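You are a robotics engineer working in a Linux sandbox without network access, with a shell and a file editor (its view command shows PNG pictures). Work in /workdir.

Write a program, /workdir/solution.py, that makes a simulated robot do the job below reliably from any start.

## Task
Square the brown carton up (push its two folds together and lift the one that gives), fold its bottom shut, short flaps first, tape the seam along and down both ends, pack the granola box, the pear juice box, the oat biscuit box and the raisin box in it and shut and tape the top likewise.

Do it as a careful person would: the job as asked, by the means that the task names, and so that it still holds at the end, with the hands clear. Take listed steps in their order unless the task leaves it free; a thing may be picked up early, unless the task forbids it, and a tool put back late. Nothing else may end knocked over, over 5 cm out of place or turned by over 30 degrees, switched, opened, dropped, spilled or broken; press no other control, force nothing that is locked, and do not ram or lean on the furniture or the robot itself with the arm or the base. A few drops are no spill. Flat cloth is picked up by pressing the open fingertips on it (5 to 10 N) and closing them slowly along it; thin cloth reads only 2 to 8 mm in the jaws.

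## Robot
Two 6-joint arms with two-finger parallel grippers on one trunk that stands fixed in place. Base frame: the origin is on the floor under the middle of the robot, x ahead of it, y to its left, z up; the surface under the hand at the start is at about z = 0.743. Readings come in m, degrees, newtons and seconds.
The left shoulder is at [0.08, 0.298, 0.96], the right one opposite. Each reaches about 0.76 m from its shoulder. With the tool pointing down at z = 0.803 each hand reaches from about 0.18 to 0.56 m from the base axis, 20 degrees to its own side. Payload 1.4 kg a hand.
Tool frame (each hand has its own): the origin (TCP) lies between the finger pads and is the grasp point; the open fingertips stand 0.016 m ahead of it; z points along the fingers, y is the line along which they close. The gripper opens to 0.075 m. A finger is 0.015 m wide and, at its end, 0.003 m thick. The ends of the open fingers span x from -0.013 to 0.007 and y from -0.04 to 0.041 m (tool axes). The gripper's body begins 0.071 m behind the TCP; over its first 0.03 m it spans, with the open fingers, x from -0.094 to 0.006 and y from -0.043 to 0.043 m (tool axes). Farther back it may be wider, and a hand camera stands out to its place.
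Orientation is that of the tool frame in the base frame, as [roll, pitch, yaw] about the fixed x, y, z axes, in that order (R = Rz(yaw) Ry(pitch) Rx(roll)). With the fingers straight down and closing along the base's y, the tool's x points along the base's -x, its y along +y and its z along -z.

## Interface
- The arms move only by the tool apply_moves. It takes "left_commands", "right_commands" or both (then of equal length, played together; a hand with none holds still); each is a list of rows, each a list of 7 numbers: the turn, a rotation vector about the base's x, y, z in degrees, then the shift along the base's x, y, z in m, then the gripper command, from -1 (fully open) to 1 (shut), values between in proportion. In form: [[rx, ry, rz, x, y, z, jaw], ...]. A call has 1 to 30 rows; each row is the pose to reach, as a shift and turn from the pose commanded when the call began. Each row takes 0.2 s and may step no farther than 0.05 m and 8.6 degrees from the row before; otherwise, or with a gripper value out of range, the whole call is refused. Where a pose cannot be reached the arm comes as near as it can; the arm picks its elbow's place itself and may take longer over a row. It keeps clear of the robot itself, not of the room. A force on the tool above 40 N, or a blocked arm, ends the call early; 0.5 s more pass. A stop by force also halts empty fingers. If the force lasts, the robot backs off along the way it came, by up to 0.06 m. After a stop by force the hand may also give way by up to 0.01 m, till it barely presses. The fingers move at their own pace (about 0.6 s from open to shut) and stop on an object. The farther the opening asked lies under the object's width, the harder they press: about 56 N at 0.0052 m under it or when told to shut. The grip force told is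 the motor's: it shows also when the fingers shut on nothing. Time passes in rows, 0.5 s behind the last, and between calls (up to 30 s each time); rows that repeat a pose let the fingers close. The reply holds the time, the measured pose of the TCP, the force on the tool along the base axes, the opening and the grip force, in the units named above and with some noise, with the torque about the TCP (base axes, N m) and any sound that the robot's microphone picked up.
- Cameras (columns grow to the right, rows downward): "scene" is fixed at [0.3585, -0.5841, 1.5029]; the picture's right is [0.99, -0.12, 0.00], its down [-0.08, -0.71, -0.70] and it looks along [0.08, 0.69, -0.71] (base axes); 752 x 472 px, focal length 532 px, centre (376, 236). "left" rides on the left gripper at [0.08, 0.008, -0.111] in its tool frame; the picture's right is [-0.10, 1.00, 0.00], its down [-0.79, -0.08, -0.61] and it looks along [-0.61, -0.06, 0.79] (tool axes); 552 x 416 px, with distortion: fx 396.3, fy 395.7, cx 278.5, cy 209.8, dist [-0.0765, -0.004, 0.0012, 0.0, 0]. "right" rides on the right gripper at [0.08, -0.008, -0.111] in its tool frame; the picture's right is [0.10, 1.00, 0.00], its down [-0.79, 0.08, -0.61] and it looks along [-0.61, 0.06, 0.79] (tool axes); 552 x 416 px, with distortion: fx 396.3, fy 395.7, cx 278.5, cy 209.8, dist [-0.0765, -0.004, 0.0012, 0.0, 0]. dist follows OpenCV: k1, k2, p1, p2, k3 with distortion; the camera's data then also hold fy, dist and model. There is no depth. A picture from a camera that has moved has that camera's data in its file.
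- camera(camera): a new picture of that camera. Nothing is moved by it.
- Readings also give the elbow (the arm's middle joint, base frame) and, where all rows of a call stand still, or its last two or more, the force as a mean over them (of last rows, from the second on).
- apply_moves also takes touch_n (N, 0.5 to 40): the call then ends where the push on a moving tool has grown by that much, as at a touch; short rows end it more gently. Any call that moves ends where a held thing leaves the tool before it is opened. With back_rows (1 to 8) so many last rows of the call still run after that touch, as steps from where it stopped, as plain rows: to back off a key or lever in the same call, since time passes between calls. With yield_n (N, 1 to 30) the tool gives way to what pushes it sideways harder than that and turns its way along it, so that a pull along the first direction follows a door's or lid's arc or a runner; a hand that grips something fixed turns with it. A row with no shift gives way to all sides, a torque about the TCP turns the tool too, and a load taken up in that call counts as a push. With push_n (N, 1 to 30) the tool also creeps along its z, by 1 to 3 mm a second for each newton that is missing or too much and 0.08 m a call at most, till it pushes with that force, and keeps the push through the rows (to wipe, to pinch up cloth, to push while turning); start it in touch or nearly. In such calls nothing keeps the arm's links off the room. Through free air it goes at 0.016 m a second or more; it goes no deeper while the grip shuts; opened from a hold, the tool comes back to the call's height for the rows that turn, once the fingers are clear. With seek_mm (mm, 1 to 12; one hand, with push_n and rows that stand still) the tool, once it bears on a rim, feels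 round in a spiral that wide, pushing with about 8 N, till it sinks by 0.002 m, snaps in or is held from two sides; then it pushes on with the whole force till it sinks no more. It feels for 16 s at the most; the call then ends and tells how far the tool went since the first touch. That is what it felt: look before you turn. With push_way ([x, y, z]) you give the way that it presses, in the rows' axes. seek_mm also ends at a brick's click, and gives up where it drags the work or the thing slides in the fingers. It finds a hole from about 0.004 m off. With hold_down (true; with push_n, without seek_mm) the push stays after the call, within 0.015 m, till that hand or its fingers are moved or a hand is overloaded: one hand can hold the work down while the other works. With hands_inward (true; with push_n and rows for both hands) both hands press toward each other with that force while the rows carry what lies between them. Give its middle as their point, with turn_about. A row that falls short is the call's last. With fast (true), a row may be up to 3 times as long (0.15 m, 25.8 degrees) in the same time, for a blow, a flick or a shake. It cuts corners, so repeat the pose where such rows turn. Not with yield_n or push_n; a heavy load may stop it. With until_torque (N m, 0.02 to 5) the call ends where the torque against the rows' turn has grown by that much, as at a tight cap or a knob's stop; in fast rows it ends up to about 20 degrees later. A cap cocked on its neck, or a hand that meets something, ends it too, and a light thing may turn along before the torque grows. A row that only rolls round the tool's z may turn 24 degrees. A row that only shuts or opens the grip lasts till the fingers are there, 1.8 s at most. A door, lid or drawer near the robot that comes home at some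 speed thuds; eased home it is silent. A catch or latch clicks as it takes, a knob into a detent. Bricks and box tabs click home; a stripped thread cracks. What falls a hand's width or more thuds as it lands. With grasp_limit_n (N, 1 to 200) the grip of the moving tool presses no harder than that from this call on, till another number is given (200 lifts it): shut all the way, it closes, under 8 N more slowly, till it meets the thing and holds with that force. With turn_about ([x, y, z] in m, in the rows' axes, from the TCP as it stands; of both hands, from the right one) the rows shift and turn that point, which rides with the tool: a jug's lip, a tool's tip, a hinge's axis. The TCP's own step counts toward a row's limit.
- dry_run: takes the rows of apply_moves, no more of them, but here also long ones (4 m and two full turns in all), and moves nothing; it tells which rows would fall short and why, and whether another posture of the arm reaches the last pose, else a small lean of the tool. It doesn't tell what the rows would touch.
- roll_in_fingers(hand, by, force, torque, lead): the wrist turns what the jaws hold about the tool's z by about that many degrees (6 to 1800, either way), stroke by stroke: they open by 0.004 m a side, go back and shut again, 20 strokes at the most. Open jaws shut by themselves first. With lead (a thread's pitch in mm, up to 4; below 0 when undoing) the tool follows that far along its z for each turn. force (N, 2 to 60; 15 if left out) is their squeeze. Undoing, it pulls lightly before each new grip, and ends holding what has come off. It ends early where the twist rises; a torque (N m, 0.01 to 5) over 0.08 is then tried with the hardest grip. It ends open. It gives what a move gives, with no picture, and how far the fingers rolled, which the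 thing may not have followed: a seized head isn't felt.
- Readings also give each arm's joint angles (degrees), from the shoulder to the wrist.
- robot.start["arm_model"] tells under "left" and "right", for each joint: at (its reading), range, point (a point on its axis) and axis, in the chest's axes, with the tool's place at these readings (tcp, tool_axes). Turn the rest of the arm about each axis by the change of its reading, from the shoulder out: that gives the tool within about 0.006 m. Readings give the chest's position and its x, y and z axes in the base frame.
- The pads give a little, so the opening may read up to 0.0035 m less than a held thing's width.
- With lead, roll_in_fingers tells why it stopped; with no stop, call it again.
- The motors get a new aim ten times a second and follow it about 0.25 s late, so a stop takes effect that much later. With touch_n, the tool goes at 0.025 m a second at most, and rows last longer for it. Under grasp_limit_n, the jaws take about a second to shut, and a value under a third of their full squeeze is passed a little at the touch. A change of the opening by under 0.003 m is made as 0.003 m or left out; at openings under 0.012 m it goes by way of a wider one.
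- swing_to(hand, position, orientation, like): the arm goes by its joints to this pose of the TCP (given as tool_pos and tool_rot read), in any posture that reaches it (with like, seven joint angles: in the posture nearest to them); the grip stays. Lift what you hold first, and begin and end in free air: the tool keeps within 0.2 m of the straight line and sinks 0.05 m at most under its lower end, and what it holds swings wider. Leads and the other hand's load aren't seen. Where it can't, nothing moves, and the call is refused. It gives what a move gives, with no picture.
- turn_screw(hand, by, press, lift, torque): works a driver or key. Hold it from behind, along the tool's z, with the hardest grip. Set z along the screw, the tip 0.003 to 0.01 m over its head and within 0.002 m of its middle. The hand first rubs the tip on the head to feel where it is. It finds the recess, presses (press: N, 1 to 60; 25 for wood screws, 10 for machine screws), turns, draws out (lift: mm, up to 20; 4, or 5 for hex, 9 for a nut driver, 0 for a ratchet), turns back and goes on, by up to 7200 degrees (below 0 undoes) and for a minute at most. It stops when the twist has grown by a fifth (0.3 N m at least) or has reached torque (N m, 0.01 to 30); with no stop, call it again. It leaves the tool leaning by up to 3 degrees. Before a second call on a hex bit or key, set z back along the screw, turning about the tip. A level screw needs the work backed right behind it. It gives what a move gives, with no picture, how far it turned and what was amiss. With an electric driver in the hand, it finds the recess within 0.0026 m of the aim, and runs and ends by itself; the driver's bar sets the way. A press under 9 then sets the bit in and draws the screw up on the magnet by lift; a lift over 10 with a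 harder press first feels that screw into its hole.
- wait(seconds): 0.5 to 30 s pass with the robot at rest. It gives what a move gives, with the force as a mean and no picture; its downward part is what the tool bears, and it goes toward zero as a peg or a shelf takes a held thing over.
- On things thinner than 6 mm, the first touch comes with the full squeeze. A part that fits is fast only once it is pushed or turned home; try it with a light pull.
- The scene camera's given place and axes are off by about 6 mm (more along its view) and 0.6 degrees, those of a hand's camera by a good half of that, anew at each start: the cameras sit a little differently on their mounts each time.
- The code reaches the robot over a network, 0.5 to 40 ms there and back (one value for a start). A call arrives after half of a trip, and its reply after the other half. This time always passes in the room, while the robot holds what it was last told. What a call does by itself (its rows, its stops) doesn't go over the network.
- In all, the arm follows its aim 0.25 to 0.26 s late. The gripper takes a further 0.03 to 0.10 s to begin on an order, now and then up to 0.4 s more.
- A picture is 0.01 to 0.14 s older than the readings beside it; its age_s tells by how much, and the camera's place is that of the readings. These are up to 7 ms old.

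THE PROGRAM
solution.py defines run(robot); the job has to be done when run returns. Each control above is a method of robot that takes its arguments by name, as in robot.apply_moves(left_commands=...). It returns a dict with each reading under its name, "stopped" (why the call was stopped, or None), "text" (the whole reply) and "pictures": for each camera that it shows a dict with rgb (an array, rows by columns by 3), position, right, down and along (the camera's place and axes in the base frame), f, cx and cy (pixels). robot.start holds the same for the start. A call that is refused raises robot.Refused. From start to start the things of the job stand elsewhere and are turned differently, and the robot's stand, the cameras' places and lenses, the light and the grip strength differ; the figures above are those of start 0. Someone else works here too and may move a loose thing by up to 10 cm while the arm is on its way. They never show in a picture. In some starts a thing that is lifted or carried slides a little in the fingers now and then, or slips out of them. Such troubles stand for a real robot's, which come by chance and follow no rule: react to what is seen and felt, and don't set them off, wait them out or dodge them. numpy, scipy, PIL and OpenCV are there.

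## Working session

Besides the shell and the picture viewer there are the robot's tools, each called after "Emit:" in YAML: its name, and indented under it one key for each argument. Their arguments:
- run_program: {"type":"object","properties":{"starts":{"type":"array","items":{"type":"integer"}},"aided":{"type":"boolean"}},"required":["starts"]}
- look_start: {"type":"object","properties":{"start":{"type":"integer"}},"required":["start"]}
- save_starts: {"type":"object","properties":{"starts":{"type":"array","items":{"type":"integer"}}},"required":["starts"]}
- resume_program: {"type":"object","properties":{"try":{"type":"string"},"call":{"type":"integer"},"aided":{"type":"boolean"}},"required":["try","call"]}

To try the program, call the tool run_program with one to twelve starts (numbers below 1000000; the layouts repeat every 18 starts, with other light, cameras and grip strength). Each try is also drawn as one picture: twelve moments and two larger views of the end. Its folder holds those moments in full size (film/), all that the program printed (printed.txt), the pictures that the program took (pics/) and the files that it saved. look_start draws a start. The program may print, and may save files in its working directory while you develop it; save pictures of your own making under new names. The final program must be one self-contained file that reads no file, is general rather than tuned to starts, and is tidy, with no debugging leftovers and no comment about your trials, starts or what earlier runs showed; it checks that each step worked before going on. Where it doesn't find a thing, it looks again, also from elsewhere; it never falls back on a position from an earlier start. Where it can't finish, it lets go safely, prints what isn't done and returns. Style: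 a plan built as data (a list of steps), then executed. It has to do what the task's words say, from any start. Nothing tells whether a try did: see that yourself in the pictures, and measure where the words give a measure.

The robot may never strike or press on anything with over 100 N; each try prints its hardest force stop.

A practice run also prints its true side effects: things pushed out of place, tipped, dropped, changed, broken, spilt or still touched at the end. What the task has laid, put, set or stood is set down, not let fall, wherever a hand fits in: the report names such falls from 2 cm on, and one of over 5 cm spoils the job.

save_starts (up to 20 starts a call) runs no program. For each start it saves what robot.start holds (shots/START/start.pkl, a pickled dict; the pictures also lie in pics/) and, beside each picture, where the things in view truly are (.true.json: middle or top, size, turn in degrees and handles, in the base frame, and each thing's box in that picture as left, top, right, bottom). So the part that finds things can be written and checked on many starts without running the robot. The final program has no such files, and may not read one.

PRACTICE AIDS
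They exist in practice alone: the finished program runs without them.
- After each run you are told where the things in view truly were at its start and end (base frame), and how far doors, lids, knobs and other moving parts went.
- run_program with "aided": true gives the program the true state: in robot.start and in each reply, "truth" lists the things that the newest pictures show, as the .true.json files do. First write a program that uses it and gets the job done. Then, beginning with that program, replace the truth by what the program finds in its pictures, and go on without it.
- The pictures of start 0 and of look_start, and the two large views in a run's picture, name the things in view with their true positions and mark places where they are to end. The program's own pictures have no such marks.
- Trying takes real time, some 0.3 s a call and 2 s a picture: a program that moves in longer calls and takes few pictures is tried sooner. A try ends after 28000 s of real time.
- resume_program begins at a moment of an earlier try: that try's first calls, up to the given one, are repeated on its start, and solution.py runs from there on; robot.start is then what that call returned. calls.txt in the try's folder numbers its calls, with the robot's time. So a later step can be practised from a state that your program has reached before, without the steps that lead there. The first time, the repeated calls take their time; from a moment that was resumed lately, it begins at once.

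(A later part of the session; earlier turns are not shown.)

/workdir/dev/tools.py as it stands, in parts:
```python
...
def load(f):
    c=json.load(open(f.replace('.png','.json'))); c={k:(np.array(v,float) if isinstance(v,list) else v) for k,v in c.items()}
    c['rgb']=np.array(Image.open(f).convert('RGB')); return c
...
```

```bash
cd /workdir && cat src/a_geometry.py src/b_arm.py
```

```text
import math
from dataclasses import dataclass, field, replace

import cv2
import numpy as np
from scipy import ndimage, optimize
from scipy.spatial.transform import Rotation


class Failed(Exception):
    """A step did not work."""


# ---------------------------------------------------------------- geometry

def vec(*values):
    return np.array(values, float)


ZERO, EX, EY, UP = vec(0, 0, 0), vec(1, 0, 0), vec(0, 1, 0), vec(0, 0, 1)


def unit(v):
    return np.asarray(v, float) / np.linalg.norm(v)


def sin(degrees):
    return math.sin(math.radians(degrees))


def cos(degrees):
    return math.cos(math.radians(degrees))


def heading(v):
    return math.degrees(math.atan2(v[1], v[0]))


def wrap(degrees, period=360):
    return (degrees + period / 2) % period - period / 2


def Rx(a):
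    c, s = cos(a), sin(a)
    return np.array([[1, 0, 0], [0, c, -s], [0, s, c]])


def Ry(a):
    c, s = cos(a), sin(a)
    return np.array([[c, 0, s], [0, 1, 0], [-s, 0, c]])


def Rz(a):
    c, s = cos(a), sin(a)
    return np.array([[c, -s, 0], [s, c, 0], [0, 0, 1]])


def from_rotvec(degrees):
    return Rotation.from_rotvec(degrees, degrees=True).as_matrix()


def to_rotvec(R):
    return Rotation.from_matrix(R).as_rotvec(degrees=True)


@dataclass
class Block:
    """A cuboid: its middle, its axes and its edge lengths."""
    centre: np.ndarray
    R: np.ndarray
    size: np.ndarray

    def distance(self, points):
        d = np.abs((points - self.centre) @ self.R) - self.size / 2
        return np.linalg.norm(np.maximum(d, 0), axis=-1) + np.minimum(d.max(-1), 0)


# ---------------------------------------------------------------- the arms

SIDE = {'left': 1.0, 'right': -1.0}
OTHER = {'left': 'right', 'right': 'left'}
UPPER_ARM, FOREARM, FOREARM_BEND, WRIST = 0.264, 0.2523, 13.76, 0.074
WRIST_TO_TCP = vec(0.044, 0, 0.1665)
Q_MIN, Q_MAX = vec(-148, -88, 20, -88, -88, -118), vec(173, 118, 175, 88, 88, 118)
STIFFNESS = vec(80, 80, 80, 10, 10, 10)            # N m per radian
FRICTION = vec(0.3, 0.95, 1.1, 0.6, 0.6, 0.45)     # degrees by which a joint trails
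FULL_OPENING = 0.075
TIP = vec(-0.003, 0, 0.016)                        # between the fingertips, in the tool frame
TRUNK = Block(vec(-0.05, 0, 0.766), np.eye(3), vec(0.40, 0.84, 0.20))


def arm_base(hand):
    return vec(0.06, 0.3 * SIDE[hand], 0.96)


def joint_places(hand, q):
    """Shoulder, elbow, both wrist joints and the tool's axes for joint angles q."""
    A = Rz(q[0])
    shoulder = arm_base(hand) + 0.02 * A[:, 0]
    fore, pitch = q[1] + q[2] - FOREARM_BEND, q[1] + q[2] + q[3]
    elbow = shoulder + UPPER_ARM * (sin(q[1]) * A[:, 0] + cos(q[1]) * UP)
    wrist = elbow + FOREARM * (sin(fore) * A[:, 0] + cos(fore) * UP)
    B = A @ Ry(pitch)
    return shoulder, elbow, wrist, wrist + WRIST * B[:, 2], B @ Rx(q[4]) @ Rz(q[5])


def forward(hand, q):
    *_, knuckle, R = joint_places(hand, q)
    return knuckle + R @ WRIST_TO_TCP, R


def inverse(hand, p, R):
    """Joint angles for a tool pose, and how many degrees they stay inside their range."""
    c = p - R @ WRIST_TO_TCP - arm_base(hand)
    azimuth = heading(c)
    M = Rz(-azimuth) @ R
    yaw = -math.degrees(math.asin(min(1, max(-1, M[1, 2]))))
    pitch = (heading((M[2, 2], M[0, 2])) + 30) % 360 - 30
    out, up = math.hypot(c[0], c[1]) - 0.02 - WRIST * sin(pitch), c[2] - WRIST * cos(pitch)
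    span = math.hypot(out, up)
    k = (span ** 2 - UPPER_ARM ** 2 - FOREARM ** 2) / (2 * UPPER_ARM * FOREARM)
    bend = math.degrees(math.acos(min(1, max(-1, k))))
    shoulder = heading((up, out)) - heading((UPPER_ARM + FOREARM * cos(bend), FOREARM * sin(bend)))
    elbow = bend + FOREARM_BEND
    q = vec(azimuth, shoulder, elbow, pitch - shoulder - elbow, yaw, heading((M[1, 1], M[1, 0])))
    return q, min(np.min(q - Q_MIN), np.min(Q_MAX - q), (UPPER_ARM + FOREARM - span) * 600)


def lean_for(hand, q, force, point):
    """How far the soft joints must be aimed past q to exert a force at a point of the tool."""
    shoulder, elbow, wrist, knuckle, R = joint_places(hand, q)
    at = knuckle + R @ (WRIST_TO_TCP + point)
    across = Rz(q[0])[:, 1]
    axes = np.array([UP, across, across, across, R @ Rz(-q[5])[:, 0], R[:, 2]])
    places = np.array([arm_base(hand), shoulder, elbow, wrist, knuckle, knuckle])
    return np.degrees(np.cross(axes, at - places) @ force / STIFFNESS)


def hand_balls(opening):
    """Balls (x, y, z, radius) that cover the hand and its camera, in the tool frame."""
    half = opening / 2
    paired = np.array([(-0.003, half + 0.001, 0.009, 0.008), (-0.010, half + 0.003, -0.012, 0.013),
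                       (-0.020, 0.7 * half + 0.008, -0.038, 0.020),
                       (-0.016, 0.021, -0.082, 0.024), (-0.071, 0.021, -0.086, 0.024)])
    single = [(-0.044, 0, -0.125, 0.036), (0.082, 0, -0.122, 0.027), (0.03, 0, -0.13, 0.014)]
    return np.vstack([paired, paired * vec(1, -1, 1, 1), single])


def arm_balls(hand, q, tool_balls):
    """Centres and radii of the balls that cover an arm; those of the tool come first."""
    shoulder, elbow, wrist, knuckle, R = joint_places(hand, q)
    links = [knuckle, wrist, *(wrist + (elbow - wrist) * k for k in (0.25, 0.5, 0.75, 1.0)),
             *(elbow + (shoulder - elbow) * k for k in (0.3, 0.6))]
    centres = np.vstack([knuckle + (tool_balls[:, :3] + WRIST_TO_TCP) @ R.T, links])
    return centres, np.r_[tool_balls[:, 3], 0.05, 0.045, 0.04, 0.04, 0.045, 0.055, 0.045, 0.045]


@dataclass
class Aim:
    """Where a point of the tool is to be, how the tool is turned and what force it exerts there."""
    p: np.ndarray
    R: np.ndarray
    force: np.ndarray = field(default_factory=ZERO.copy)
    point: np.ndarray = field(default_factory=TIP.copy)

    @property
    def tcp(self):
        return self.p - self.R @ self.point

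    def shifted(self, by, force=ZERO):
        return replace(self, p=self.p + by, force=force)

    def toward(self, goal, share):
        start = self.tcp + self.R @ goal.point
        return Aim(start + (goal.p - start) * share,
                   from_rotvec(to_rotvec(goal.R @ self.R.T) * share) @ self.R,
                   self.force + (goal.force - self.force) * share, goal.point)

    def rows_to(self, goal, step, turn):
        shift = np.linalg.norm(goal.p - self.tcp - self.R @ goal.point)
        angle = np.linalg.norm(to_rotvec(goal.R @ self.R.T))
        return max(1, math.ceil(max(shift / step, angle / turn, np.linalg.norm(goal.force - self.force) / 4) - 1e-6))


class Arm:
    """What is known of one arm: its aim, its last command and what it carries."""

    def __init__(self, hand):
        self.hand = hand
        self.opening = FULL_OPENING
        self.weight, self.weight_at, self.load_balls = 0.0, ZERO, np.zeros((0, 4))
        self.aim = self.q = self.command = self.drag = self.trim = None

    def start_from(self, p, R):
        self.aim = self.command = Aim(p, R, point=ZERO)
        self.q = inverse(self.hand, p, R)[0]
        self.drag, self.trim = np.zeros(6), np.zeros(6)

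    def tool_balls(self):
        return np.vstack([hand_balls(self.opening), self.load_balls])

    def slack(self, aim):
        return inverse(self.hand, aim.tcp, aim.R)[1]

    def solve(self, aim):
        q, slack = inverse(self.hand, aim.tcp, aim.R)
        if slack < 1:
            raise Failed(f'the {self.hand} hand cannot reach {aim.p.round(3)} (joints {q.round()})')
        return q

    def commands(self, path):
        """Poses to command so that the soft, sticky joints follow a path of aims."""
        joints = [self.solve(aim) for aim in path]
        result = []
        for aim, q, ahead in zip(path, joints, joints[1:] + joints[-1:]):
            self.drag = np.clip(self.drag + 6 * (q - self.q), -FRICTION, FRICTION)
            self.aim, self.q = aim, q
            lean = lean_for(self.hand, q, aim.force, aim.point) + lean_for(self.hand, q, self.weight * UP, self.weight_at)
            lead = (ahead - q) * vec(0, 0, 0, 0.6, 0.6, 0.6)
            target = np.clip(q + self.drag + self.trim + lean + lead, Q_MIN + 1, Q_MAX - 1)
            result.append(Aim(*forward(self.hand, target), point=ZERO))
        return result


class Robot:
    """Moves both arms along lines, with forces, and round obstacles."""

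    def __init__(self, api):
        self.api = api
        self.reply = api.start
        self.random = np.random.default_rng(0)
        self.arms = {hand: Arm(hand) for hand in SIDE}
        for hand, arm in self.arms.items():
            arm.start_from(*self.pose(hand))

    def pose(self, hand):
        R = Rotation.from_euler('xyz', self.reply[hand + '_tool_rot'], degrees=True).as_matrix()
        return vec(*self.reply[hand + '_tool_pos']), R

    def place(self, hand, point=TIP):
        p, R = self.pose(hand)
        return p + R @ point

    def aim(self, hand):
        return self.arms[hand].aim

    def opening(self, hand):
        return self.reply[hand + '_opening']

    def picture(self, camera):
        return self.api.camera(camera=camera)['pictures'][camera]

    def play(self, paths, rest=1, **options):
        """Follow one aim a row with each hand in paths; raises Failed where the robot stops short."""
        count = max(map(len, paths.values())) + rest
        marks = {}
        for hand, path in paths.items():
            arm = self.arms[hand]
            marks[hand] = [arm.command] + arm.commands(path + path[-1:] * (count - len(path)))
        rows = {hand: [] for hand in paths}
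        for i in range(count):
            parts = max(m[i].rows_to(m[i + 1], 0.048, 8.4) for m in marks.values())
            for hand, m in marks.items():
                rows[hand] += [m[i].toward(m[i + 1], (k + 1) / parts) for k in range(parts)]
        for first in range(0, max(map(len, rows.values())), 30):
            call = {}
            for hand in paths:
                arm, chunk = self.arms[hand], rows[hand][first:first + 30]
                jaw = 1 - 2 * arm.opening / FULL_OPENING
                call[hand + '_commands'] = [
                    np.r_[to_rotvec(row.R @ arm.command.R.T), row.p - arm.command.p, jaw].tolist() for row in chunk]
                arm.command = chunk[-1]
            self.reply = self.api.apply_moves(**call, **options)
            if self.reply['stopped'] or 'out of reach' in self.reply['text']:
                reason = self.reply['stopped'] or 'a pose was out of reach'
                self.take_bearings()
                raise Failed(f'the arms stopped short: {reason}')

    def take_bearings(self):
        """After a stop, make the measured poses the commanded ones."""
        for hand, arm in self.arms.items():
            arm.start_from(*self.pose(hand))
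            try:
                self.reply = self.api.swing_to(hand=hand, position=self.reply[hand + '_tool_pos'],
                                               orientation=self.reply[hand + '_tool_rot'])
            except self.api.Refused:
                pass

    def move(self, step=0.035, turn=7.0, rest=1, **routes):
        """Go on straight lines through one aim or a list of aims per hand; the hands keep in step."""
        routes = {hand: [self.aim(hand)] + (r if isinstance(r, list) else [r]) for hand, r in routes.items()}
        legs = max(map(len, routes.values()))
        routes = {hand: r + r[-1:] * (legs - len(r)) for hand, r in routes.items()}
        paths = {hand: [] for hand in routes}
        for i in range(legs - 1):
            count = max(r[i].rows_to(r[i + 1], step, turn) for r in routes.values())
            for hand, r in routes.items():
                paths[hand] += [r[i].toward(r[i + 1], (k + 1) / count) for k in range(count)]
        self.play(paths, rest)

    def grip(self, limit=200, **openings):
        for hand, opening in openings.items():
            self.arms[hand].opening = opening
        self.play({hand: [self.aim(hand)] for hand in openings}, rest=3, grasp_limit_n=limit)

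    def settle(self, *hands):
        """Take out what the joints still miss of their aim; the tools must be in free air."""
        for hand in hands:
            arm = self.arms[hand]
            arm.trim = np.clip(arm.trim + 0.9 * (arm.q - inverse(hand, *self.pose(hand))[0]), -4, 4)
        self.play({hand: [self.aim(hand)] for hand in hands}, rest=2)

    def room(self, hand, obstacles):
        """A function that gives the arm's least distance from everything else, for joint angles q."""
        tool, other = self.arms[hand].tool_balls(), self.arms[OTHER[hand]]
        their_centres, their_radii = arm_balls(other.hand, other.q, other.tool_balls())
        foot = Block(arm_base(hand) - 0.03 * UP, np.eye(3), vec(0.13, 0.13, 0.16))

        def distance(q):
            centres, radii = arm_balls(hand, q, tool)
            gaps = [np.min(block.distance(centres) - radii) for block in [TRUNK, *obstacles]]
            between = np.linalg.norm(centres[:, None] - their_centres, axis=-1) - their_radii - radii[:, None]
            return min(*gaps, between.min() - 0.01, np.min((foot.distance(centres) - radii)[:len(tool) + 2]))
        return distance

    def route(self, hand, goal, obstacles, clearance=0.025):
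        """Joint angles that lead to the goal with room to spare, by way of up to two corners."""
        distance, start = self.room(hand, obstacles), self.arms[hand].q
        at_start, at_goal = distance(start), distance(goal)
        sweep = vec(8, 7, 6, 4, 3, 2) / 1000

        def clear(a, b):
            count = int(np.linalg.norm((b - a) * sweep) / 0.015) + 2
            for share in self.random.permutation(np.linspace(0, 1, count)):
                q = a + (b - a) * share
                needed = min(clearance, at_start - 0.003 + 0.1 * np.linalg.norm((q - start) * sweep),
                             at_goal - 0.003 + 0.1 * np.linalg.norm((q - goal) * sweep))
                if distance(q) < needed:
                    return False
            return True

        if clear(start, goal):
            return [start, goal]
        from_start, from_goal = [start], [goal]
        for spread in np.linspace(8, 70, 900):
            share = self.random.uniform()
            q = np.clip(start + (goal - start) * share + self.random.normal(0, spread, 6) * vec(.6, .6, .7, 1, 1, 1),
                        Q_MIN + vec(60, 30, 18, 4, 4, 4), Q_MAX - vec(80, 20, 14, 4, 4, 4))
            if distance(q) < clearance:
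                continue
            if clear(start, q):
                from_start.append(q)
                for other in from_goal[:8]:
                    if clear(q, other):
                        return [start, q, other, goal]
            elif clear(q, goal):
                from_goal.append(q)
                for other in from_start[1:8]:
                    if clear(other, q):
                        return [start, other, q, goal]
        raise Failed(f'the {hand} arm finds no free way')

    def travel(self, hand, goal, obstacles, opening=None):
        """Go to an aim through free air."""
        arm = self.arms[hand]
        final = arm.opening if opening is None else opening
        arm.opening, arm.trim = max(arm.opening, final), np.zeros(6)
        corners = self.route(hand, arm.solve(goal), obstacles)
        arm.opening, path = final, []
        for a, b in zip(corners, corners[1:]):
            count = math.ceil(np.max(np.abs(b - a) / vec(5, 6, 7, 7, 7, 8)))
            path += [Aim(*forward(hand, a + (b - a) * (k + 1) / count), point=ZERO) for k in range(count)]
        self.play({hand: path[:-1] + [goal]})
```

```bash
cd /workdir && cat dev/harness.py mk.py show.sh sc.py && cat dev/f1.py
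```

```text
# ---- experiment harness
import pickle as _pk, io as _io, contextlib as _cl, traceback as _tb
np.set_printoptions(precision=3, suppress=True, linewidth=170)
class Spy:
    """logs calls, keeps truth"""
    def __init__(s,api):
        s.api=api; s.Refused=api.Refused; s.start=api.start; s.T={}; s.fresh={}; s.log=[]; s.bot=None; s.verbose=False; s.extra=lambda:None; s.pics=[]
        if 'left_tool_pos' not in s.start: s.start=api.wait(seconds=0.5)
        s.note(s.start); s.t=s.start['time_s']
    def note(s,r):
        s.fresh={x['name']:x for x in r.get('truth') or []}; s.T.update(s.fresh)
    def camera(s,**k):
        r=s.api.camera(**k); s.note(r); s.pics.append((k['camera'],s.t,dict(s.fresh))); return r
    def __getattr__(s,n):
        def f(**k):
            r=getattr(s.api,n)(**k); s.note(r); s.t=r.get('time_s',s.t)
            ex=[l for l in r['text'].split('\n') if not l.startswith(('left_','right_','chest','time_s','left joints','right joints','stops so far'))]
            if ex: print('   !!',n,ex)
            if n=='apply_moves' and s.verbose:
                for h in SIDE:
                    if h+'_commands' in k:
                        a=s.bot.arms[h]; R=Rotation.from_euler('xyz',r[h+'_tool_rot'],degrees=True).as_matrix(); p=vec(*r[h+'_tool_pos']); q=inverse(h,p,R)[0]; p=p+R@a.aim.point
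                        print('  t=%.1f'%s.t,h[0],p,'err',((p-a.aim.p)*1000).round(),'lag',(inverse(h,a.command.p,a.command.R)[0]-a.drag-q).round(1),'F',r[h+'_wrist_force'],'op',r[h+'_opening'])
            return r
        return f
def mark(b,name):
    b.api.log.append((name,b.api.t,_pk.dumps(({h:{k:(vars(v) if isinstance(v,Aim) else v) for k,v in vars(a).items()} for h,a in b.arms.items()},b.api.T,b.api.extra())),{k:v for k,v in b.reply.items() if k!='pictures'})); print('== mark',name,b.api.t)
def angles(b,*cams):
    T={}
    for c in cams or ('scene',): b.picture(c); T.update(b.api.fresh)
    o=['%s=%g'%(''.join(w[0] for w in n.split()[2:]),round(t['now'])) for n,t in sorted(T.items()) if 'now' in t and abs(t['now'])>1.5 and 'back wall' not in n]
    W=[T[n] for n in ('brown carton right wall','brown carton left wall','brown carton back wall') if n in T]
    print(' '.join(o),'|',*([W[0]['name'][13],W[0]['centre'],'axis',W[0]['axis']] if W else []))
def run(api):
    spy=Spy(api); b=Robot(spy); spy.bot=b; f=_io.StringIO(); b.saved=None
    if 'STATE' in globals():
        A,T,b.saved=_pk.loads(STATE); spy.T={**T,**spy.T}
        for h in A:
            for k,v in A[h].items(): setattr(b.arms[h],k,Aim(**v) if isinstance(v,dict) else v)
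    with _cl.redirect_stdout(f):
        try: main(b)
        except Exception: print(''.join(_tb.format_exc().splitlines(True)[-12:]))
        mark(b,'end')
    if type(api).__name__=='Fake': print(f.getvalue()[-700:] if 'Error' in f.getvalue() or 'Failed' in f.getvalue() else 'kinematics ok'); return
    open('out.txt','w').write(f.getvalue()); _pk.dump(spy.log,open('log.pkl','wb')); _pk.dump(spy.pics,open('pics.pkl','wb'))
import sys,pickle,glob,json,numpy as np
# mk.py exp1,exp2 START | mk.py exp1,exp2 runNo markName  -> solution.py (experiment) + offline reach check; prints the call to resume from
s=''.join(open(f).read() for f in sorted(glob.glob('src/[a-y]_*.py')))+open('dev/harness.py').read()+''.join(open('dev/%s.py'%e).read() for e in sys.argv[1].split(','))
L=None
if len(sys.argv)>3:
    d=glob.glob('runs/%s*'%sys.argv[2])[0]; n=int(d.split('start')[1])
    L=[x for x in pickle.load(open(d+'/log.pkl','rb')) if x[0]==sys.argv[3]][-1]
    c=[l.split() for l in open(d+'/calls.txt') if l[0].isdigit()]
    print(d,[x[0] for x in c if abs(float(x[1])-L[1])<0.11 and x[3]!='camera'])
    s+='\nSTATE=%r\n'%L[2]
else: n=int(sys.argv[2])
open('solution.py','w').write(s)
import os
if os.environ.get('NOFAKE'): sys.exit()
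import solution as S
class Fake:
    Refused=KeyError; fake=1
    def __init__(s):
        s.d=pickle.load(open(f'shots/{n%18}/start.pkl','rb')); s.d['text']='time_s'
        s.d['truth']=sum((json.load(open(f'shots/{n%18}/pics/000_{c}.true.json'))['things'] for c in ('scene','left','right')),[])
        if L: s.d=dict(L[3],pictures=s.d['pictures'],text='time_s')
        s.start=dict(s.d)
    def apply_moves(s,**k):
        for h in S.SIDE:
            if h+'_commands' in k:
                r=k[h+'_commands'][-1]; s.d[h+'_tool_pos']=np.array(s.d[h+'_tool_pos'])+r[3:6]
                s.d[h+'_tool_rot']=(S.Rotation.from_rotvec(r[:3],degrees=True)*S.Rotation.from_euler('xyz',s.d[h+'_tool_rot'],degrees=True)).as_euler('xyz',degrees=True)
        return dict(s.d)
    def camera(s,**k): return dict(s.d)
    wait=camera
S.run(Fake())
#!/bin/bash
# show.sh [cols scale] : latest run's out.txt + montage of its pictures
d=$(ls -d runs/* | tail -1); echo $d; cut -c1-${W:-260} $d/out.txt
python3 mont.py v/a.png ${1:-4} ${2:-0.65} $(ls $d/pics/*png | grep -v /000 | tail -${N:-12})
import sys,glob
from PIL import Image,ImageDraw
# sc.py cam cols scale l t r b [slice] : crops of the latest run's pictures
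d=sorted(glob.glob('runs/*'))[-1]; F=sorted(glob.glob(d+'/pics/*_%s.png'%sys.argv[1])); c=int(sys.argv[2]); s=float(sys.argv[3]); B=list(map(int,sys.argv[4:8]))
if len(sys.argv)>8: F=eval('F[%s]'%sys.argv[8])
w,h=int((B[2]-B[0])*s),int((B[3]-B[1])*s); M=Image.new('RGB',(w*c,h*-(-len(F)//c)))
for i,f in enumerate(F):
    im=Image.open(f).convert('RGB').crop(B).resize((w,h),Image.LANCZOS); ImageDraw.Draw(im).text((2,2),f.split('/')[-1][:3],fill='yellow'); M.paste(im,(i%c*w,i//c*h))
M.save('v/a.png')
PAD=vec(0.006,0,0.012)
def slant(az,el,roll): return Rz(az)@Ry(90+el)@Rz(roll)
def axes(z,x): z=unit(z); x=unit(x-z*(x@z)); return np.stack([x,np.cross(z,x),z],1)
ZT=0.731
TABLE=Block(vec(0.6,0,ZT-0.1),np.eye(3),vec(2,2,0.2)); LEAF=Block(vec(0.734,-0.142,0.863),Rz(-84),vec(0.42,0.193,0.265))
def main(b):
    t=b.api.T['brown carton']; c=vec(*t['centre'][:2],ZT); yaw=t['yaw']
    obs=[Block(vec(0.6,0,ZT-0.06),np.eye(3),vec(2,2,0.2)),LEAF]
    def ends(c,yaw,F,th=2,gap=0,down=0):
        X=Rz(yaw)@EX; Z=Rz(yaw)@EY; A=c-X*(0.122+gap); C=c+X*(0.122+gap+0.17*cos(th))+UP*0.17*sin(th); d=unit(A-C)
        return dict(left=Aim(A,slant(yaw+25,42,-70),-X*(d@X)*F-UP*(F>0)),right=Aim(C-UP*0.006,from_rotvec(-Z*min(25,-8+th*0.35))@from_rotvec(X*th*0.15)@Rz(15+max(0,th-60)*0.2)@axes(-UP,-X),d*F-UP*down,PAD))
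    def seq(L): return {h:[x[h] for x in L] for h in SIDE}
    e=ends(c,yaw,0,gap=0.03)
    for h in SIDE: b.travel(h,e[h].shifted(UP*0.07),obs,0)
    b.move(**{h:e[h].shifted(UP*0.02) for h in e},rest=0); b.move(**seq([e]+[ends(c,yaw,F) for F in (0,1,2,3,5,8)]),step=0.005)
    c=vec(0.45,-0.13,ZT); yaw=-90
    b.move(**ends(c,yaw,8),step=0.015); angles(b)
    b.move(**seq([ends(c,yaw,F,th) for F,th in ((10,8),(20,8),(25,8),(28,8),(30,8))]),rest=3,step=0.01); angles(b)
    b.move(**seq([ends(c,yaw,F,th) for F,th in ((26,12),(20,16),(15,22),(11,30),(8,40),(7,50),(6,60),(5,70),(5,80),(5,90),(4,100))]),step=0.012); angles(b)
    X=Rz(yaw)@EX
    b.move(left=[b.aim('left').shifted(-X*0.03),b.aim('left').shifted(-X*0.15+UP*0.18)])
    b.move(right=[ends(c-X*0.01*i,yaw,0,th,down=7)['right'] for i,th in enumerate((105,112,120,130,140))],step=0.012,rest=25); angles(b)
    b.move(right=[ends(c-X*0.04,yaw,0,th)['right'] for th in (135,120,105,90,70)],step=0.02)
    b.move(right=b.aim('right').shifted(X*0.05+UP*0.03)); angles(b); mark(b,'square')
    t=b.api.T['brown carton back bottom flap']; X=-vec(*t['axis'])*np.sign(t['axis'][1]); yaw=heading(X); Z=Rz(yaw)@EY
    g=vec(*t['centre'])-Z*0.02-X*0.06
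    def R(p,yaw): return Rz(yaw+90)@Ry(p)@Rx(-30)@Rz(-90)
    box=Block(vec(*t['centre'])+Z*0.093-UP*0.085,Rz(yaw),vec(0.29,0.27,0.175))
    b.travel('right',Aim(g-Z*0.05+UP*0.008,R(110,yaw),point=ZERO),[TABLE,LEAF,box],0.05)
    b.api.verbose=True
    b.move(right=Aim(g,R(103,yaw),point=ZERO),step=0.015); angles(b,'right','scene')
    b.grip(right=0); mark(b,'pinched')
    e=vec(0.475,-0.01,ZT+0.25)
    for k in np.linspace(0,1,5)[1:]:
        p=g+(e-g)*k*k; p[2]=ZT+0.25*sin(70*k)+0.174*cos(70*k)
        b.move(right=Aim(p,R(103+66*k,yaw+(-90-yaw)*k),point=ZERO),turn=6,rest=0); angles(b)
    b.move(right=Aim(e+EX*0.02,R(169,-90),point=ZERO),step=0.008,rest=2); angles(b)
    b.grip(right=0.05); angles(b)
    b.move(right=Aim(e+vec(0,-0.05,0.06),R(160,-90),point=ZERO)); angles(b)
```

```bash
cd /workdir
cat dev/f3.py; echo -------; cat dev/f4.py; echo -------; cat dev/f6.py; echo ------; cat dev/tools.py
```

```text
def seq(L): return {h:[x[h] for x in L] for h in L[0]}
C3=vec(0.418,-0.069,0.918)
def long(a,r=0.068,out=0.004,F=0):
    o={}
    for h,s,R in (('left',1,slant(-72,28+a*0.2,0)),('right',-1,slant(60,40+a*0.1,0))):
        n=s*EX*cos(a)+UP*sin(a); u=UP*cos(a)-s*EX*sin(a)
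        o[h]=Aim(C3+s*EX*0.087+u*r+n*out,R,-n*F)
    return o
ROLLER=vec(0.141,-0.05,0); TG=Ry(170)@Rz(180); PG=vec(-0.06,-0.0185,-0.004)
def gunR(m_az,phi):
    m=Rz(m_az)@EX; x=-cos(phi)*UP+sin(phi)*m; y=-sin(phi)*UP-cos(phi)*m
    return np.stack([x,y,np.cross(x,y)],1)
def gun_aim(p,m_az,phi,F=ZERO): return Aim(p,gunR(m_az,phi)@TG,F,TG.T@(ROLLER-PG))
def hold_gun(b,T,P):
    a=b.arms['right']; a.weight=4.0; a.weight_at=T.T@(vec(0.02,0,0)-P)
    a.load_balls=np.array([[*(T.T@(vec(x,y,0)-P)),r] for x,y,r in ((.032,.0075,.06),(.125,-.04,.04),(-.13,-.0185,.025),(-.08,-.0185,.025))])
def drop_gun(b):
    a=b.arms['right']; a.weight=0; a.load_balls=np.zeros((0,4))
OBS=[TABLE,LEAF,Block(vec(0.415,-0.071,0.856),np.eye(3),vec(0.18,0.26,0.25))]
def stiffen(b,*hands,gain=0.6):
    for h in hands:
        arm=b.arms[h]; arm.trim=np.clip(arm.trim+gain*(arm.q-inverse(h,*b.pose(h))[0]),-vec(2,2,2,6,6,3),vec(2,2,2,6,6,3))
def main(b):
    obs=[TABLE,LEAF,Block(vec(0.415,-0.071,0.866),np.eye(3),vec(0.18,0.26,0.272))]
    b.move(**{h:b.aim(h).shifted(UP*0.08+EY*SIDE[h]*0.03) for h in SIDE})
    for h in SIDE: b.travel(h,replace(long(0,out=0.03)[h].shifted(UP*0.05),R=slant(-60*SIDE[h],22 if h=="left" else 45,0)),obs,0)
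    b.move(**long(0,out=0.03),step=0.02,rest=0)
    b.move(**long(0,out=0.012),step=0.02,rest=0); angles(b)
    b.api.verbose=True
    for a in (3,10,20,32,45,60,75,88):
        b.move(**long(a,F=5.5),step=0.008); angles(b,'left','scene'); stiffen(b,'left','right')
    for arm in b.arms.values(): arm.trim*=0.5
    b.move(**long(90,F=10),rest=12); angles(b,'left','right','scene'); mark(b,'held')
    b.api.verbose=False
    for arm in b.arms.values(): arm.trim*=0
    b.move(**seq([long(a) for a in range(90,10,-15)])); angles(b,'left','right','scene')
    b.move(**{h:b.aim(h).shifted(UP*0.04+EY*SIDE[h]*0.04) for h in SIDE}); mark(b,'folded')
    c=vec(0.617,-0.509,ZT+0.029); G=Rz(-29); PN=PG-EX*0.02; TN=Ry(170)
    b.travel('right',Aim(c+G@PN+UP*0.09,G@Ry(160),point=ZERO),OBS,0.06); b.picture('right'); t=b.api.T.get('red tape gun'); print(t)
    if 'red tape gun' in b.api.fresh: c=vec(*t['centre'][:2],ZT+0.029); G=Rz(t['yaw'])
    g=Aim(c+G@PN,G@TN,point=ZERO)
    b.move(right=[g.shifted(UP*0.04),g],step=0.015); b.grip(right=0); print(b.opening('right')); hold_gun(b,TN,PN)
    G=Rz(55); e=Aim(vec(0.39,-0.51,g.p[2]),G@TN,point=ZERO)
    b.move(right=[g.shifted(UP*0.025),e.shifted(UP*0.025)],step=0.025); b.move(right=e,step=0.008); drop_gun(b); b.grip(right=0.06)
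    b.move(right=e.shifted(UP*0.08)); b.picture('right'); t=b.api.T.get('red tape gun'); print(t); c=e.p-G@PN
    if 'red tape gun' in b.api.fresh: c=vec(*t['centre'][:2],ZT+0.029); G=Rz(t['yaw'])
    g=Aim(c+G@PG,G@TG,point=ZERO)
    b.travel('right',g.shifted(UP*0.08),OBS+[Block(c,G,vec(.31,.13,.06))]); b.picture('right')
    b.move(right=g,step=0.015); b.grip(right=0); print(b.opening('right')); hold_gun(b,TG,PG); b.picture('right')
    b.move(right=g.shifted(UP*0.08),step=0.02)
    b.travel('right',gun_aim(C3+vec(0,-0.2,0.05),90,0),OBS); angles(b,'right','scene'); print(b.api.T['red tape gun'])
    l=Aim(C3+vec(0,0.085,0.002),slant(-90,55,0))
    b.travel('left',l.shifted(UP*0.08),OBS,0.075); b.move(left=[l.shifted(UP*0.025,-UP*10),l.shifted(ZERO,-UP*18)],step=0.01); angles(b,'left','right','scene')
-------
C4=vec(0.433,-0.063,0.9195); AZ=97; M=Rz(AZ)@EX; RR=0.0125
def on(s,phi,F=0,off=0):
    """s: along seam from the right corner (<0 on right wall); corner arcs by tuple"""
    if isinstance(s,tuple): e,a=s; n=UP*cos(a)+M*sin(a); p=C4+M*0.1235*e
    elif s<0: n=-M; p=C4-M*0.1235+UP*s
    elif s<=0.247: n=UP; p=C4+M*(s-0.1235)
    else: n=M; p=C4+M*0.1235-UP*(s-0.247)
    return gun_aim(p+n*(RR+off),AZ,phi,-n*F)
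def rep(b,*cams):
    angles(b,*cams); T=b.api.T
    for n,t in T.items():
        if 'tape' in n and n!='red tape gun': print('    ',t)
def main(b):
    b.move(right=[on(-0.001,30,off=0.05),on(-0.05,40,off=0.03)]); b.settle('right'); rep(b,'left','scene')
    b.api.verbose=True
    b.move(right=on(-0.05,40,5),step=0.006,rest=4); rep(b,'left','scene')
    b.move(right=on(-0.002,40,5),step=0.006); rep(b,'left','scene')
    b.move(right=[on((-1,-a),40-(90-a)*0.35,5) for a in (60,30,0)],step=0.006); rep(b,'left','scene')
    b.move(right=on(0.06,0,6),step=0.006); rep(b,'left','scene')
    b.move(right=on(0.12,0,6),step=0.006); rep(b,'left','scene')
-------
def seq(L): return {h:[x[h] for x in L] for h in L[0]}
C6=vec(0.415,-0.071,0.914)
def stiffen(b,*hands,gain=0.6):
    for h in hands:
        arm=b.arms[h]; arm.trim=np.clip(arm.trim+gain*(arm.q-inverse(h,*b.pose(h))[0]),-vec(2,2,2,6,6,3),vec(2,2,2,6,6,3))
def thumb(a,psi=20,out=0.005,F=0,u=0.05,op=0.075,Fx=0,el=27):
    o={}; r=0.066-0.017*min(1,a/100)
    for h,s in SIDE.items():
        n=s*EY*cos(a)+UP*sin(a); d=UP*cos(a)-s*EY*sin(a)
        o[h]=Aim(C6+EX*(u-0.087)+s*EY*0.122+d*r+n*out,slant(-s*68,el,-s*psi),-n*F+EX*Fx,vec(-0.003,s*(op/2+0.002),0.014))
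    return o
def main(b):
    obs=[TABLE,LEAF,Block(vec(0.415,-0.071,0.866),np.eye(3),vec(0.19,0.26,0.28))]
    for h in SIDE: b.travel(h,thumb(0,out=0.06)[h],obs,0.075)
    angles(b,'left','right','scene')
    b.move(**thumb(0,out=0.012),step=0.015,rest=0)
    b.api.verbose=True
    for a in (20,60,108): b.move(**seq([thumb(a-20,F=4),thumb(a,F=5)]),step=0.01); angles(b,'left','scene')
    mark(b,'down')
    for psi,op in ((45,0.075),(70,0.075),(85,0.065),(100,0.05)):
        for arm in b.arms.values(): arm.opening=op
        b.move(**thumb(108,psi,F=7,op=op,Fx=2),step=0.01,turn=5); angles(b,'left','scene')
    b.api.wait(seconds=2); angles(b,'left','right','scene'); mark(b,'rolled')
    b.move(**{h:b.aim(h).shifted(-b.aim(h).R[:,2]*0.10) for h in SIDE},step=0.01); angles(b,'left','right','scene')
------
import sys,json,glob; sys.path.insert(0,'/workdir/dev')
from base0 import *
from PIL import Image
def load(f):
    c=json.load(open(f.replace('.png','.json'))); c={k:(np.array(v,float) if isinstance(v,list) else v) for k,v in c.items()}
    c['rgb']=np.array(Image.open(f).convert('RGB')); return c
def proj(cam,P):
    P=np.asarray(P,float)-cam['position']; z=P@cam['along']; x=P@cam['right']/z; y=P@cam['down']/z
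    if 'dist' in cam:
        k1,k2,p1,p2,k3=cam['dist']; r=np.minimum(x*x+y*y,2.5); g=1+k1*r+k2*r*r
        x,y=x*g+2*p1*x*y+p2*(r+2*x*x), y*g+p1*(r+2*y*y)+2*p2*x*y
    return np.stack([cam['cx']+cam['f']*x,cam['cy']+cam.get('fy',cam['f'])*y],-1)
def ortho(cam,c,yaw,z,w,h,res):
    u,v=np.meshgrid(np.arange(-w/2,w/2,res),np.arange(h/2,-h/2,-res))
    P=np.stack([u,v,0*u],-1)@Rz(yaw).T+V(c[0],c[1],z)
    m=proj(cam,P).astype(np.float32)-0.5
    return cv2.remap(cam['rgb'],m[...,0],m[...,1],cv2.INTER_CUBIC)
def save(a,f='/workdir/v/a.png'): Image.fromarray(np.ascontiguousarray(a).astype(np.uint8)).save(f)
def jac(h,q):
    p,R=fk(h,q); J=np.zeros((6,6))
    for i in range(6):
        d=np.zeros(6); d[i]=1e-3; p2,R2=fk(h,q+d); J[:3,i]=(p2-p)/np.radians(1e-3); J[3:,i]=rotvec(R2@R.T)/1e-3
    return J
```

View /workdir/start0/pics/000_scene.png

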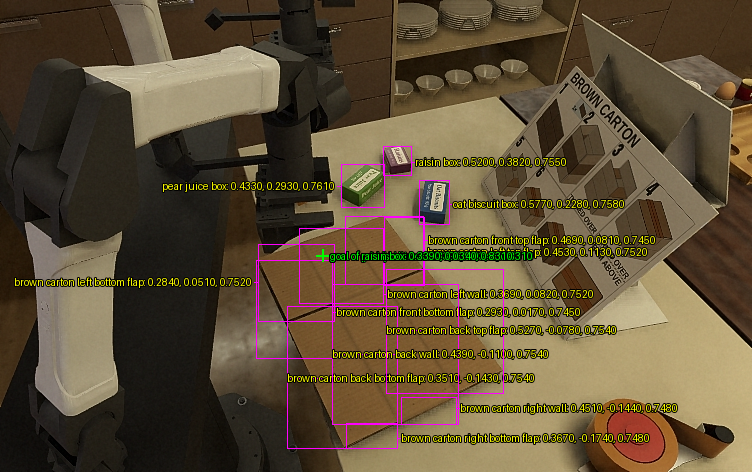

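Emit:
save_starts:
  starts: [18,19,20,21,22,23,24,25,26,27,28,29]

```text
shots/18: start.pkl, pics/000_scene.true.json, pics/000_right.true.json, pics/000_left.true.json
shots/19: start.pkl, pics/000_scene.true.json, pics/000_right.true.json, pics/000_left.true.json
shots/20: start.pkl, pics/000_scene.true.json, pics/000_right.true.json, pics/000_left.true.json
shots/21: start.pkl, pics/000_scene.true.json, pics/000_right.true.json, pics/000_left.true.json
shots/22: start.pkl, pics/000_scene.true.json, pics/000_right.true.json, pics/000_left.true.json
shots/23: start.pkl, pics/000_scene.true.json, pics/000_right.true.json, pics/000_left.true.json
shots/24: start.pkl, pics/000_scene.true.json, pics/000_right.true.json, pics/000_left.true.json
shots/25: start.pkl, pics/000_scene.true.json, pics/000_right.true.json, pics/000_left.true.json
shots/26: start.pkl, pics/000_scene.true.json, pics/000_right.true.json, pics/000_left.true.json
shots/27: start.pkl, pics/000_scene.true.json, pics/000_right.true.json, pics/000_left.true.json
shots/28: start.pkl, pics/000_scene.true.json, pics/000_right.true.json, pics/000_left.true.json
shots/29: start.pkl, pics/000_scene.true.json, pics/000_right.true.json, pics/000_left.true.json
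```

```bash
cd /workdir && cat mont.py; python3 mont.py v/a.png 6 0.36 $(for i in 0 1 2 3 4 5 18 19 20 21 22 23 6 7 8 9 10 11 24 25 26 27 28 29 12 13 14 15 16 17; do echo shots/$i/pics/000_scene.png; done)
```

```text
import sys
from PIL import Image, ImageDraw
def mont(files, out, cols=3, scale=1.0):
    ims=[Image.open(f).convert('RGB') for f in files]
    w=int(max(i.width for i in ims)*scale); h=int(max(i.height for i in ims)*scale)
    rows=(len(ims)+cols-1)//cols
    M=Image.new('RGB',(w*cols,h*rows))
    for k,i in enumerate(ims):
        j=i.resize((int(i.width*scale),int(i.height*scale)),Image.LANCZOS)
        ImageDraw.Draw(j).text((3,3),'/'.join(files[k].split('/')[-3:]),fill=(255,255,0))
        M.paste(j,((k%cols)*w,(k//cols)*h))
    M.save(out)
if __name__=='__main__':
    mont(sys.argv[4:],sys.argv[1],int(sys.argv[2]),float(sys.argv[3]))
```

View /workdir/v/a.png

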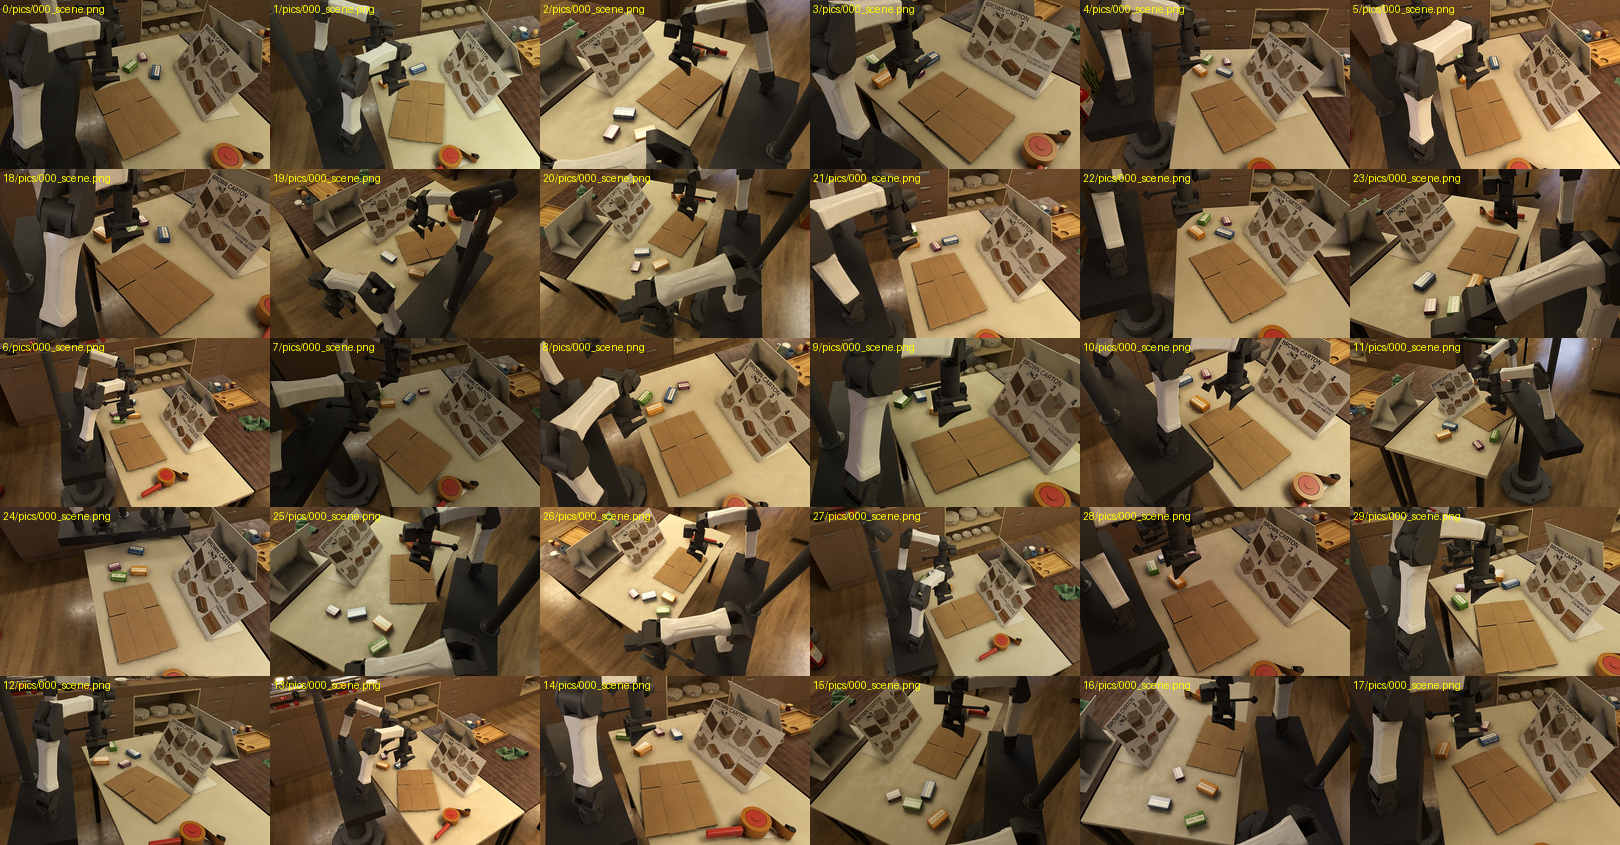

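```bash
cd /workdir && cat > lay.py <<'EOF'
import json,sys,glob,numpy as np
def things(n):
    T={}
    for c in ('scene','left','right'):
        for t in json.load(open(f'shots/{n}/pics/000_{c}.true.json'))['things']: T[t['name']]=t
    return T
if __name__=='__main__':
  for n in sorted((int(x.split('/')[1]) for x in glob.glob('shots/*')),key=lambda n:(n%18,n)):
    T=things(n); o=[]
    for k in ('brown carton','granola box','pear juice box','oat biscuit box','raisin box','red tape gun'):
        t=T.get(k); o.append('%s %5.2f %5.2f %4d'%(k[:3],*t['centre'][:2],t['yaw']) if t else k[:3]+' '*17)
    print('%3d'%n,' | '.join(o))
EOF
python3 lay.py; python3 -c "
from lay import *
print(things(24).keys())"
```

```text
  0 bro  0.38  0.05  -70 | gra  0.30  0.32  -62 | pea  0.43  0.29 -133 | oat  0.58  0.23 -107 | rai  0.52  0.38  -83 | red                 
 18 bro  0.38  0.05  -70 | gra  0.30  0.32  -62 | pea  0.43  0.29 -133 | oat  0.58  0.23 -107 | rai  0.52  0.38  -83 | red                 
  1 bro  0.52 -0.11 -124 | gra  0.38  0.07   20 | pea  0.45  0.28   77 | oat  0.60  0.09    1 | rai  0.63  0.32  176 | red                 
 19 bro  0.39 -0.29 -124 | gra  0.25 -0.11   20 | pea  0.32  0.10   77 | oat  0.47 -0.10    1 | rai  0.49  0.14  176 | red                 
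  2 bro  0.47 -0.15 -104 | gra  0.47  0.09   45 | pea  0.47  0.23  -29 | oat  0.63  0.03   21 | rai  0.62  0.14   98 | red                 
 20 bro  0.47 -0.15 -104 | gra  0.47  0.09   45 | pea  0.47  0.23  -29 | oat  0.63  0.03   21 | rai  0.62  0.14   98 | red                 
  3 bro  0.47 -0.28 -100 | gra  0.41 -0.01  172 | pea  0.47  0.12 -103 | oat  0.65 -0.09  170 | rai  0.54 -0.10  -91 | red                 
 21 bro  0.48 -0.19 -100 | gra  0.43  0.09  172 | pea  0.49  0.22 -103 | oat  0.66  0.01  170 | rai  0.56  0.00  -91 | red                 
  4 bro                  | gra  0.44 -0.02  -67 | pea  0.52  0.10 -131 | oat  0.59 -0.07  130 | rai  0.65  0.05  -95 | red                 
 22 bro                  | gra  0.44 -0.02  -67 | pea  0.52  0.10 -131 | oat  0.59 -0.07  130 | rai  0.65  0.05  -95 | red                 
  5 bro                  | gra  0.39  0.10  -99 | pea  0.45  0.24  100 | oat  0.62  0.11 -109 | rai  0.54  0.25  103 | red                 
 23 bro  0.46 -0.26 -101 | gra  0.46 -0.07  -99 | pea  0.52  0.08  100 | oat  0.69 -0.05 -109 | rai  0.61  0.09  103 | red                 
  6 bro  0.40 -0.09  -83 | gra  0.47  0.13  169 | pea  0.35  0.10  166 | oat  0.49  0.32  -23 | rai  0.33  0.20   13 | red                 
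 24 bro  0.65 -0.03    7 | gra  0.42  0.04 -101 | pea  0.45 -0.08 -104 | oat  0.24  0.05   67 | rai  0.36 -0.10  103 | red                 
  7 bro  0.42  0.11  -27 | gra  0.27  0.37 -155 | pea  0.17  0.44   97 | oat  0.40  0.47   75 | rai  0.48  0.58 -147 | red                 
 25 bro  0.37 -0.22  -72 | gra  0.46  0.07  160 | pea  0.43  0.19   52 | oat  0.61  0.05   30 | rai  0.74  0.07  168 | red                 
  8 bro  0.52 -0.12  -95 | gra  0.47  0.09   -4 | pea  0.46  0.20   29 | oat  0.60  0.14 -136 | rai  0.71  0.17  159 | red                 
 26 bro  0.52 -0.12  -95 | gra  0.47  0.09   -4 | pea  0.46  0.20   29 | oat  0.60  0.14 -136 | rai  0.71  0.17  159 | red                 
  9 bro  0.36 -0.07    9 | gra  0.40  0.21  151 | pea  0.23  0.34 -132 | oat  0.33  0.38   97 | rai  0.47  0.37  -48 | red                 
 27 bro  0.36 -0.07    9 | gra  0.40  0.21  151 | pea  0.23  0.34 -132 | oat  0.33  0.38   97 | rai  0.47  0.37  -48 | red                 
 10 bro  0.36 -0.28  -94 | gra  0.35 -0.09   98 | pea  0.28  0.07  -99 | oat  0.39  0.13  177 | rai  0.53  0.10 -110 | red                 
 28 bro  0.36 -0.28  -94 | gra  0.35 -0.09   98 | pea  0.28  0.07  -99 | oat  0.39  0.13  177 | rai  0.53  0.10 -110 | red                 
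 11 bro  0.35 -0.13 -149 | gra  0.69  0.02   14 | pea  0.36  0.12 -122 | oat  0.63 -0.07  -38 | rai  0.49  0.17  -73 | red                 
 29 bro  0.49 -0.12 -104 | gra  0.62  0.22   59 | pea  0.32  0.06  -77 | oat  0.65  0.12    7 | rai  0.37  0.19  -28 | red                 
 12 bro  0.49 -0.04  -62 | gra  0.34  0.22   -9 | pea  0.45  0.39   91 | oat  0.57  0.26  -65 | rai  0.48  0.16   22 | red                 
 13 bro                  | gra  0.32  0.08  130 | pea  0.56  0.26  -98 | oat  0.45  0.03 -169 | rai  0.37  0.20   85 | red                 
 14 bro  0.41 -0.13 -104 | gra  0.36  0.13   25 | pea  0.31  0.31  147 | oat  0.61  0.21   83 | rai  0.52  0.28   93 | red                 
 15 bro  0.41 -0.29 -107 | gra  0.37  0.10 -128 | pea  0.51  0.05   -3 | oat  0.45 -0.04   84 | rai  0.62  0.01 -147 | red                 
 16 bro  0.39 -0.25 -106 | gra  0.43 -0.03  -29 | pea  0.48  0.14   18 | oat  0.66  0.05  -11 | rai  0.59 -0.11  112 | red                 
 17 bro  0.45 -0.09  -69 | gra  0.24  0.07 -106 | pea  0.35  0.31 -173 | oat  0.48  0.12   19 | rai  0.48  0.24 -112 | red                 
dict_keys(['brown carton', 'granola box', 'brown carton inside', 'pear juice box', 'oat biscuit box', 'raisin box', 'brown carton left top flap', 'brown carton left bottom flap', 'brown carton left wall', 'brown carton front top flap', 'brown carton front bottom flap'])
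```

```bash
cd /workdir && python3 mont.py v/a.png 3 0.7 shots/24/pics/000_{scene,left,right}.png
```

```text
(no output)
```

View /workdir/v/a.png

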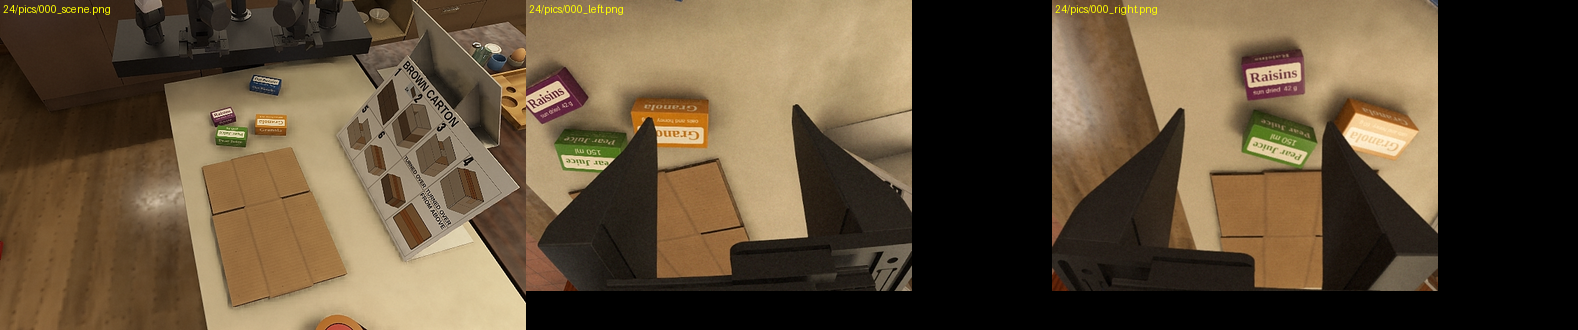

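Emit:
save_starts:
  starts: [30,31,32,33,34,35,36,37,38,39,40,41,42,43,44,45,46,47,48,49]

```text
shots/30: start.pkl, pics/000_scene.true.json, pics/000_right.true.json, pics/000_left.true.json
shots/31: start.pkl, pics/000_scene.true.json, pics/000_right.true.json, pics/000_left.true.json
shots/32: start.pkl, pics/000_scene.true.json, pics/000_right.true.json, pics/000_left.true.json
shots/33: start.pkl, pics/000_scene.true.json, pics/000_right.true.json, pics/000_left.true.json
shots/34: start.pkl, pics/000_scene.true.json, pics/000_right.true.json, pics/000_left.true.json
shots/35: start.pkl, pics/000_scene.true.json, pics/000_right.true.json, pics/000_left.true.json
shots/36: start.pkl, pics/000_scene.true.json, pics/000_right.true.json, pics/000_left.true.json
shots/37: start.pkl, pics/000_scene.true.json, pics/000_right.true.json, pics/000_left.true.json
shots/38: start.pkl, pics/000_scene.true.json, pics/000_right.true.json, pics/000_left.true.json
shots/39: start.pkl, pics/000_scene.true.json, pics/000_right.true.json, pics/000_left.true.json
shots/40: start.pkl, pics/000_scene.true.json, pics/000_right.true.json, pics/000_left.true.json
shots/41: start.pkl, pics/000_scene.true.json, pics/000_right.true.json, pics/000_left.true.json
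shots/42: start.pkl, pics/000_scene.true.json, pics/000_right.true.json, pics/000_left.true.json
shots/43: start.pkl, pics/000_scene.true.json, pics/000_right.true.json, pics/000_left.true.json
shots/44: start.pkl, pics/000_scene.true.json, pics/000_right.true.json, pics/000_left.true.json
shots/45: start.pkl, pics/000_scene.true.json, pics/000_right.true.json, pics/000_left.true.json
shots/46: start.pkl, pics/000_scene.true.json, pics/000_right.true.json, pics/000_left.true.json
shots/47: start.pkl, pics/000_scene.true.json, pics/000_right.true.json, pics/000_left.true.json
shots/48: start.pkl, pics/000_scene.true.json, pics/000_right.true.json, pics/000_left.true.json
shots/49: start.pkl, pics/000_scene.true.json, pics/000_right.true.json, pics/000_left.true.json
```

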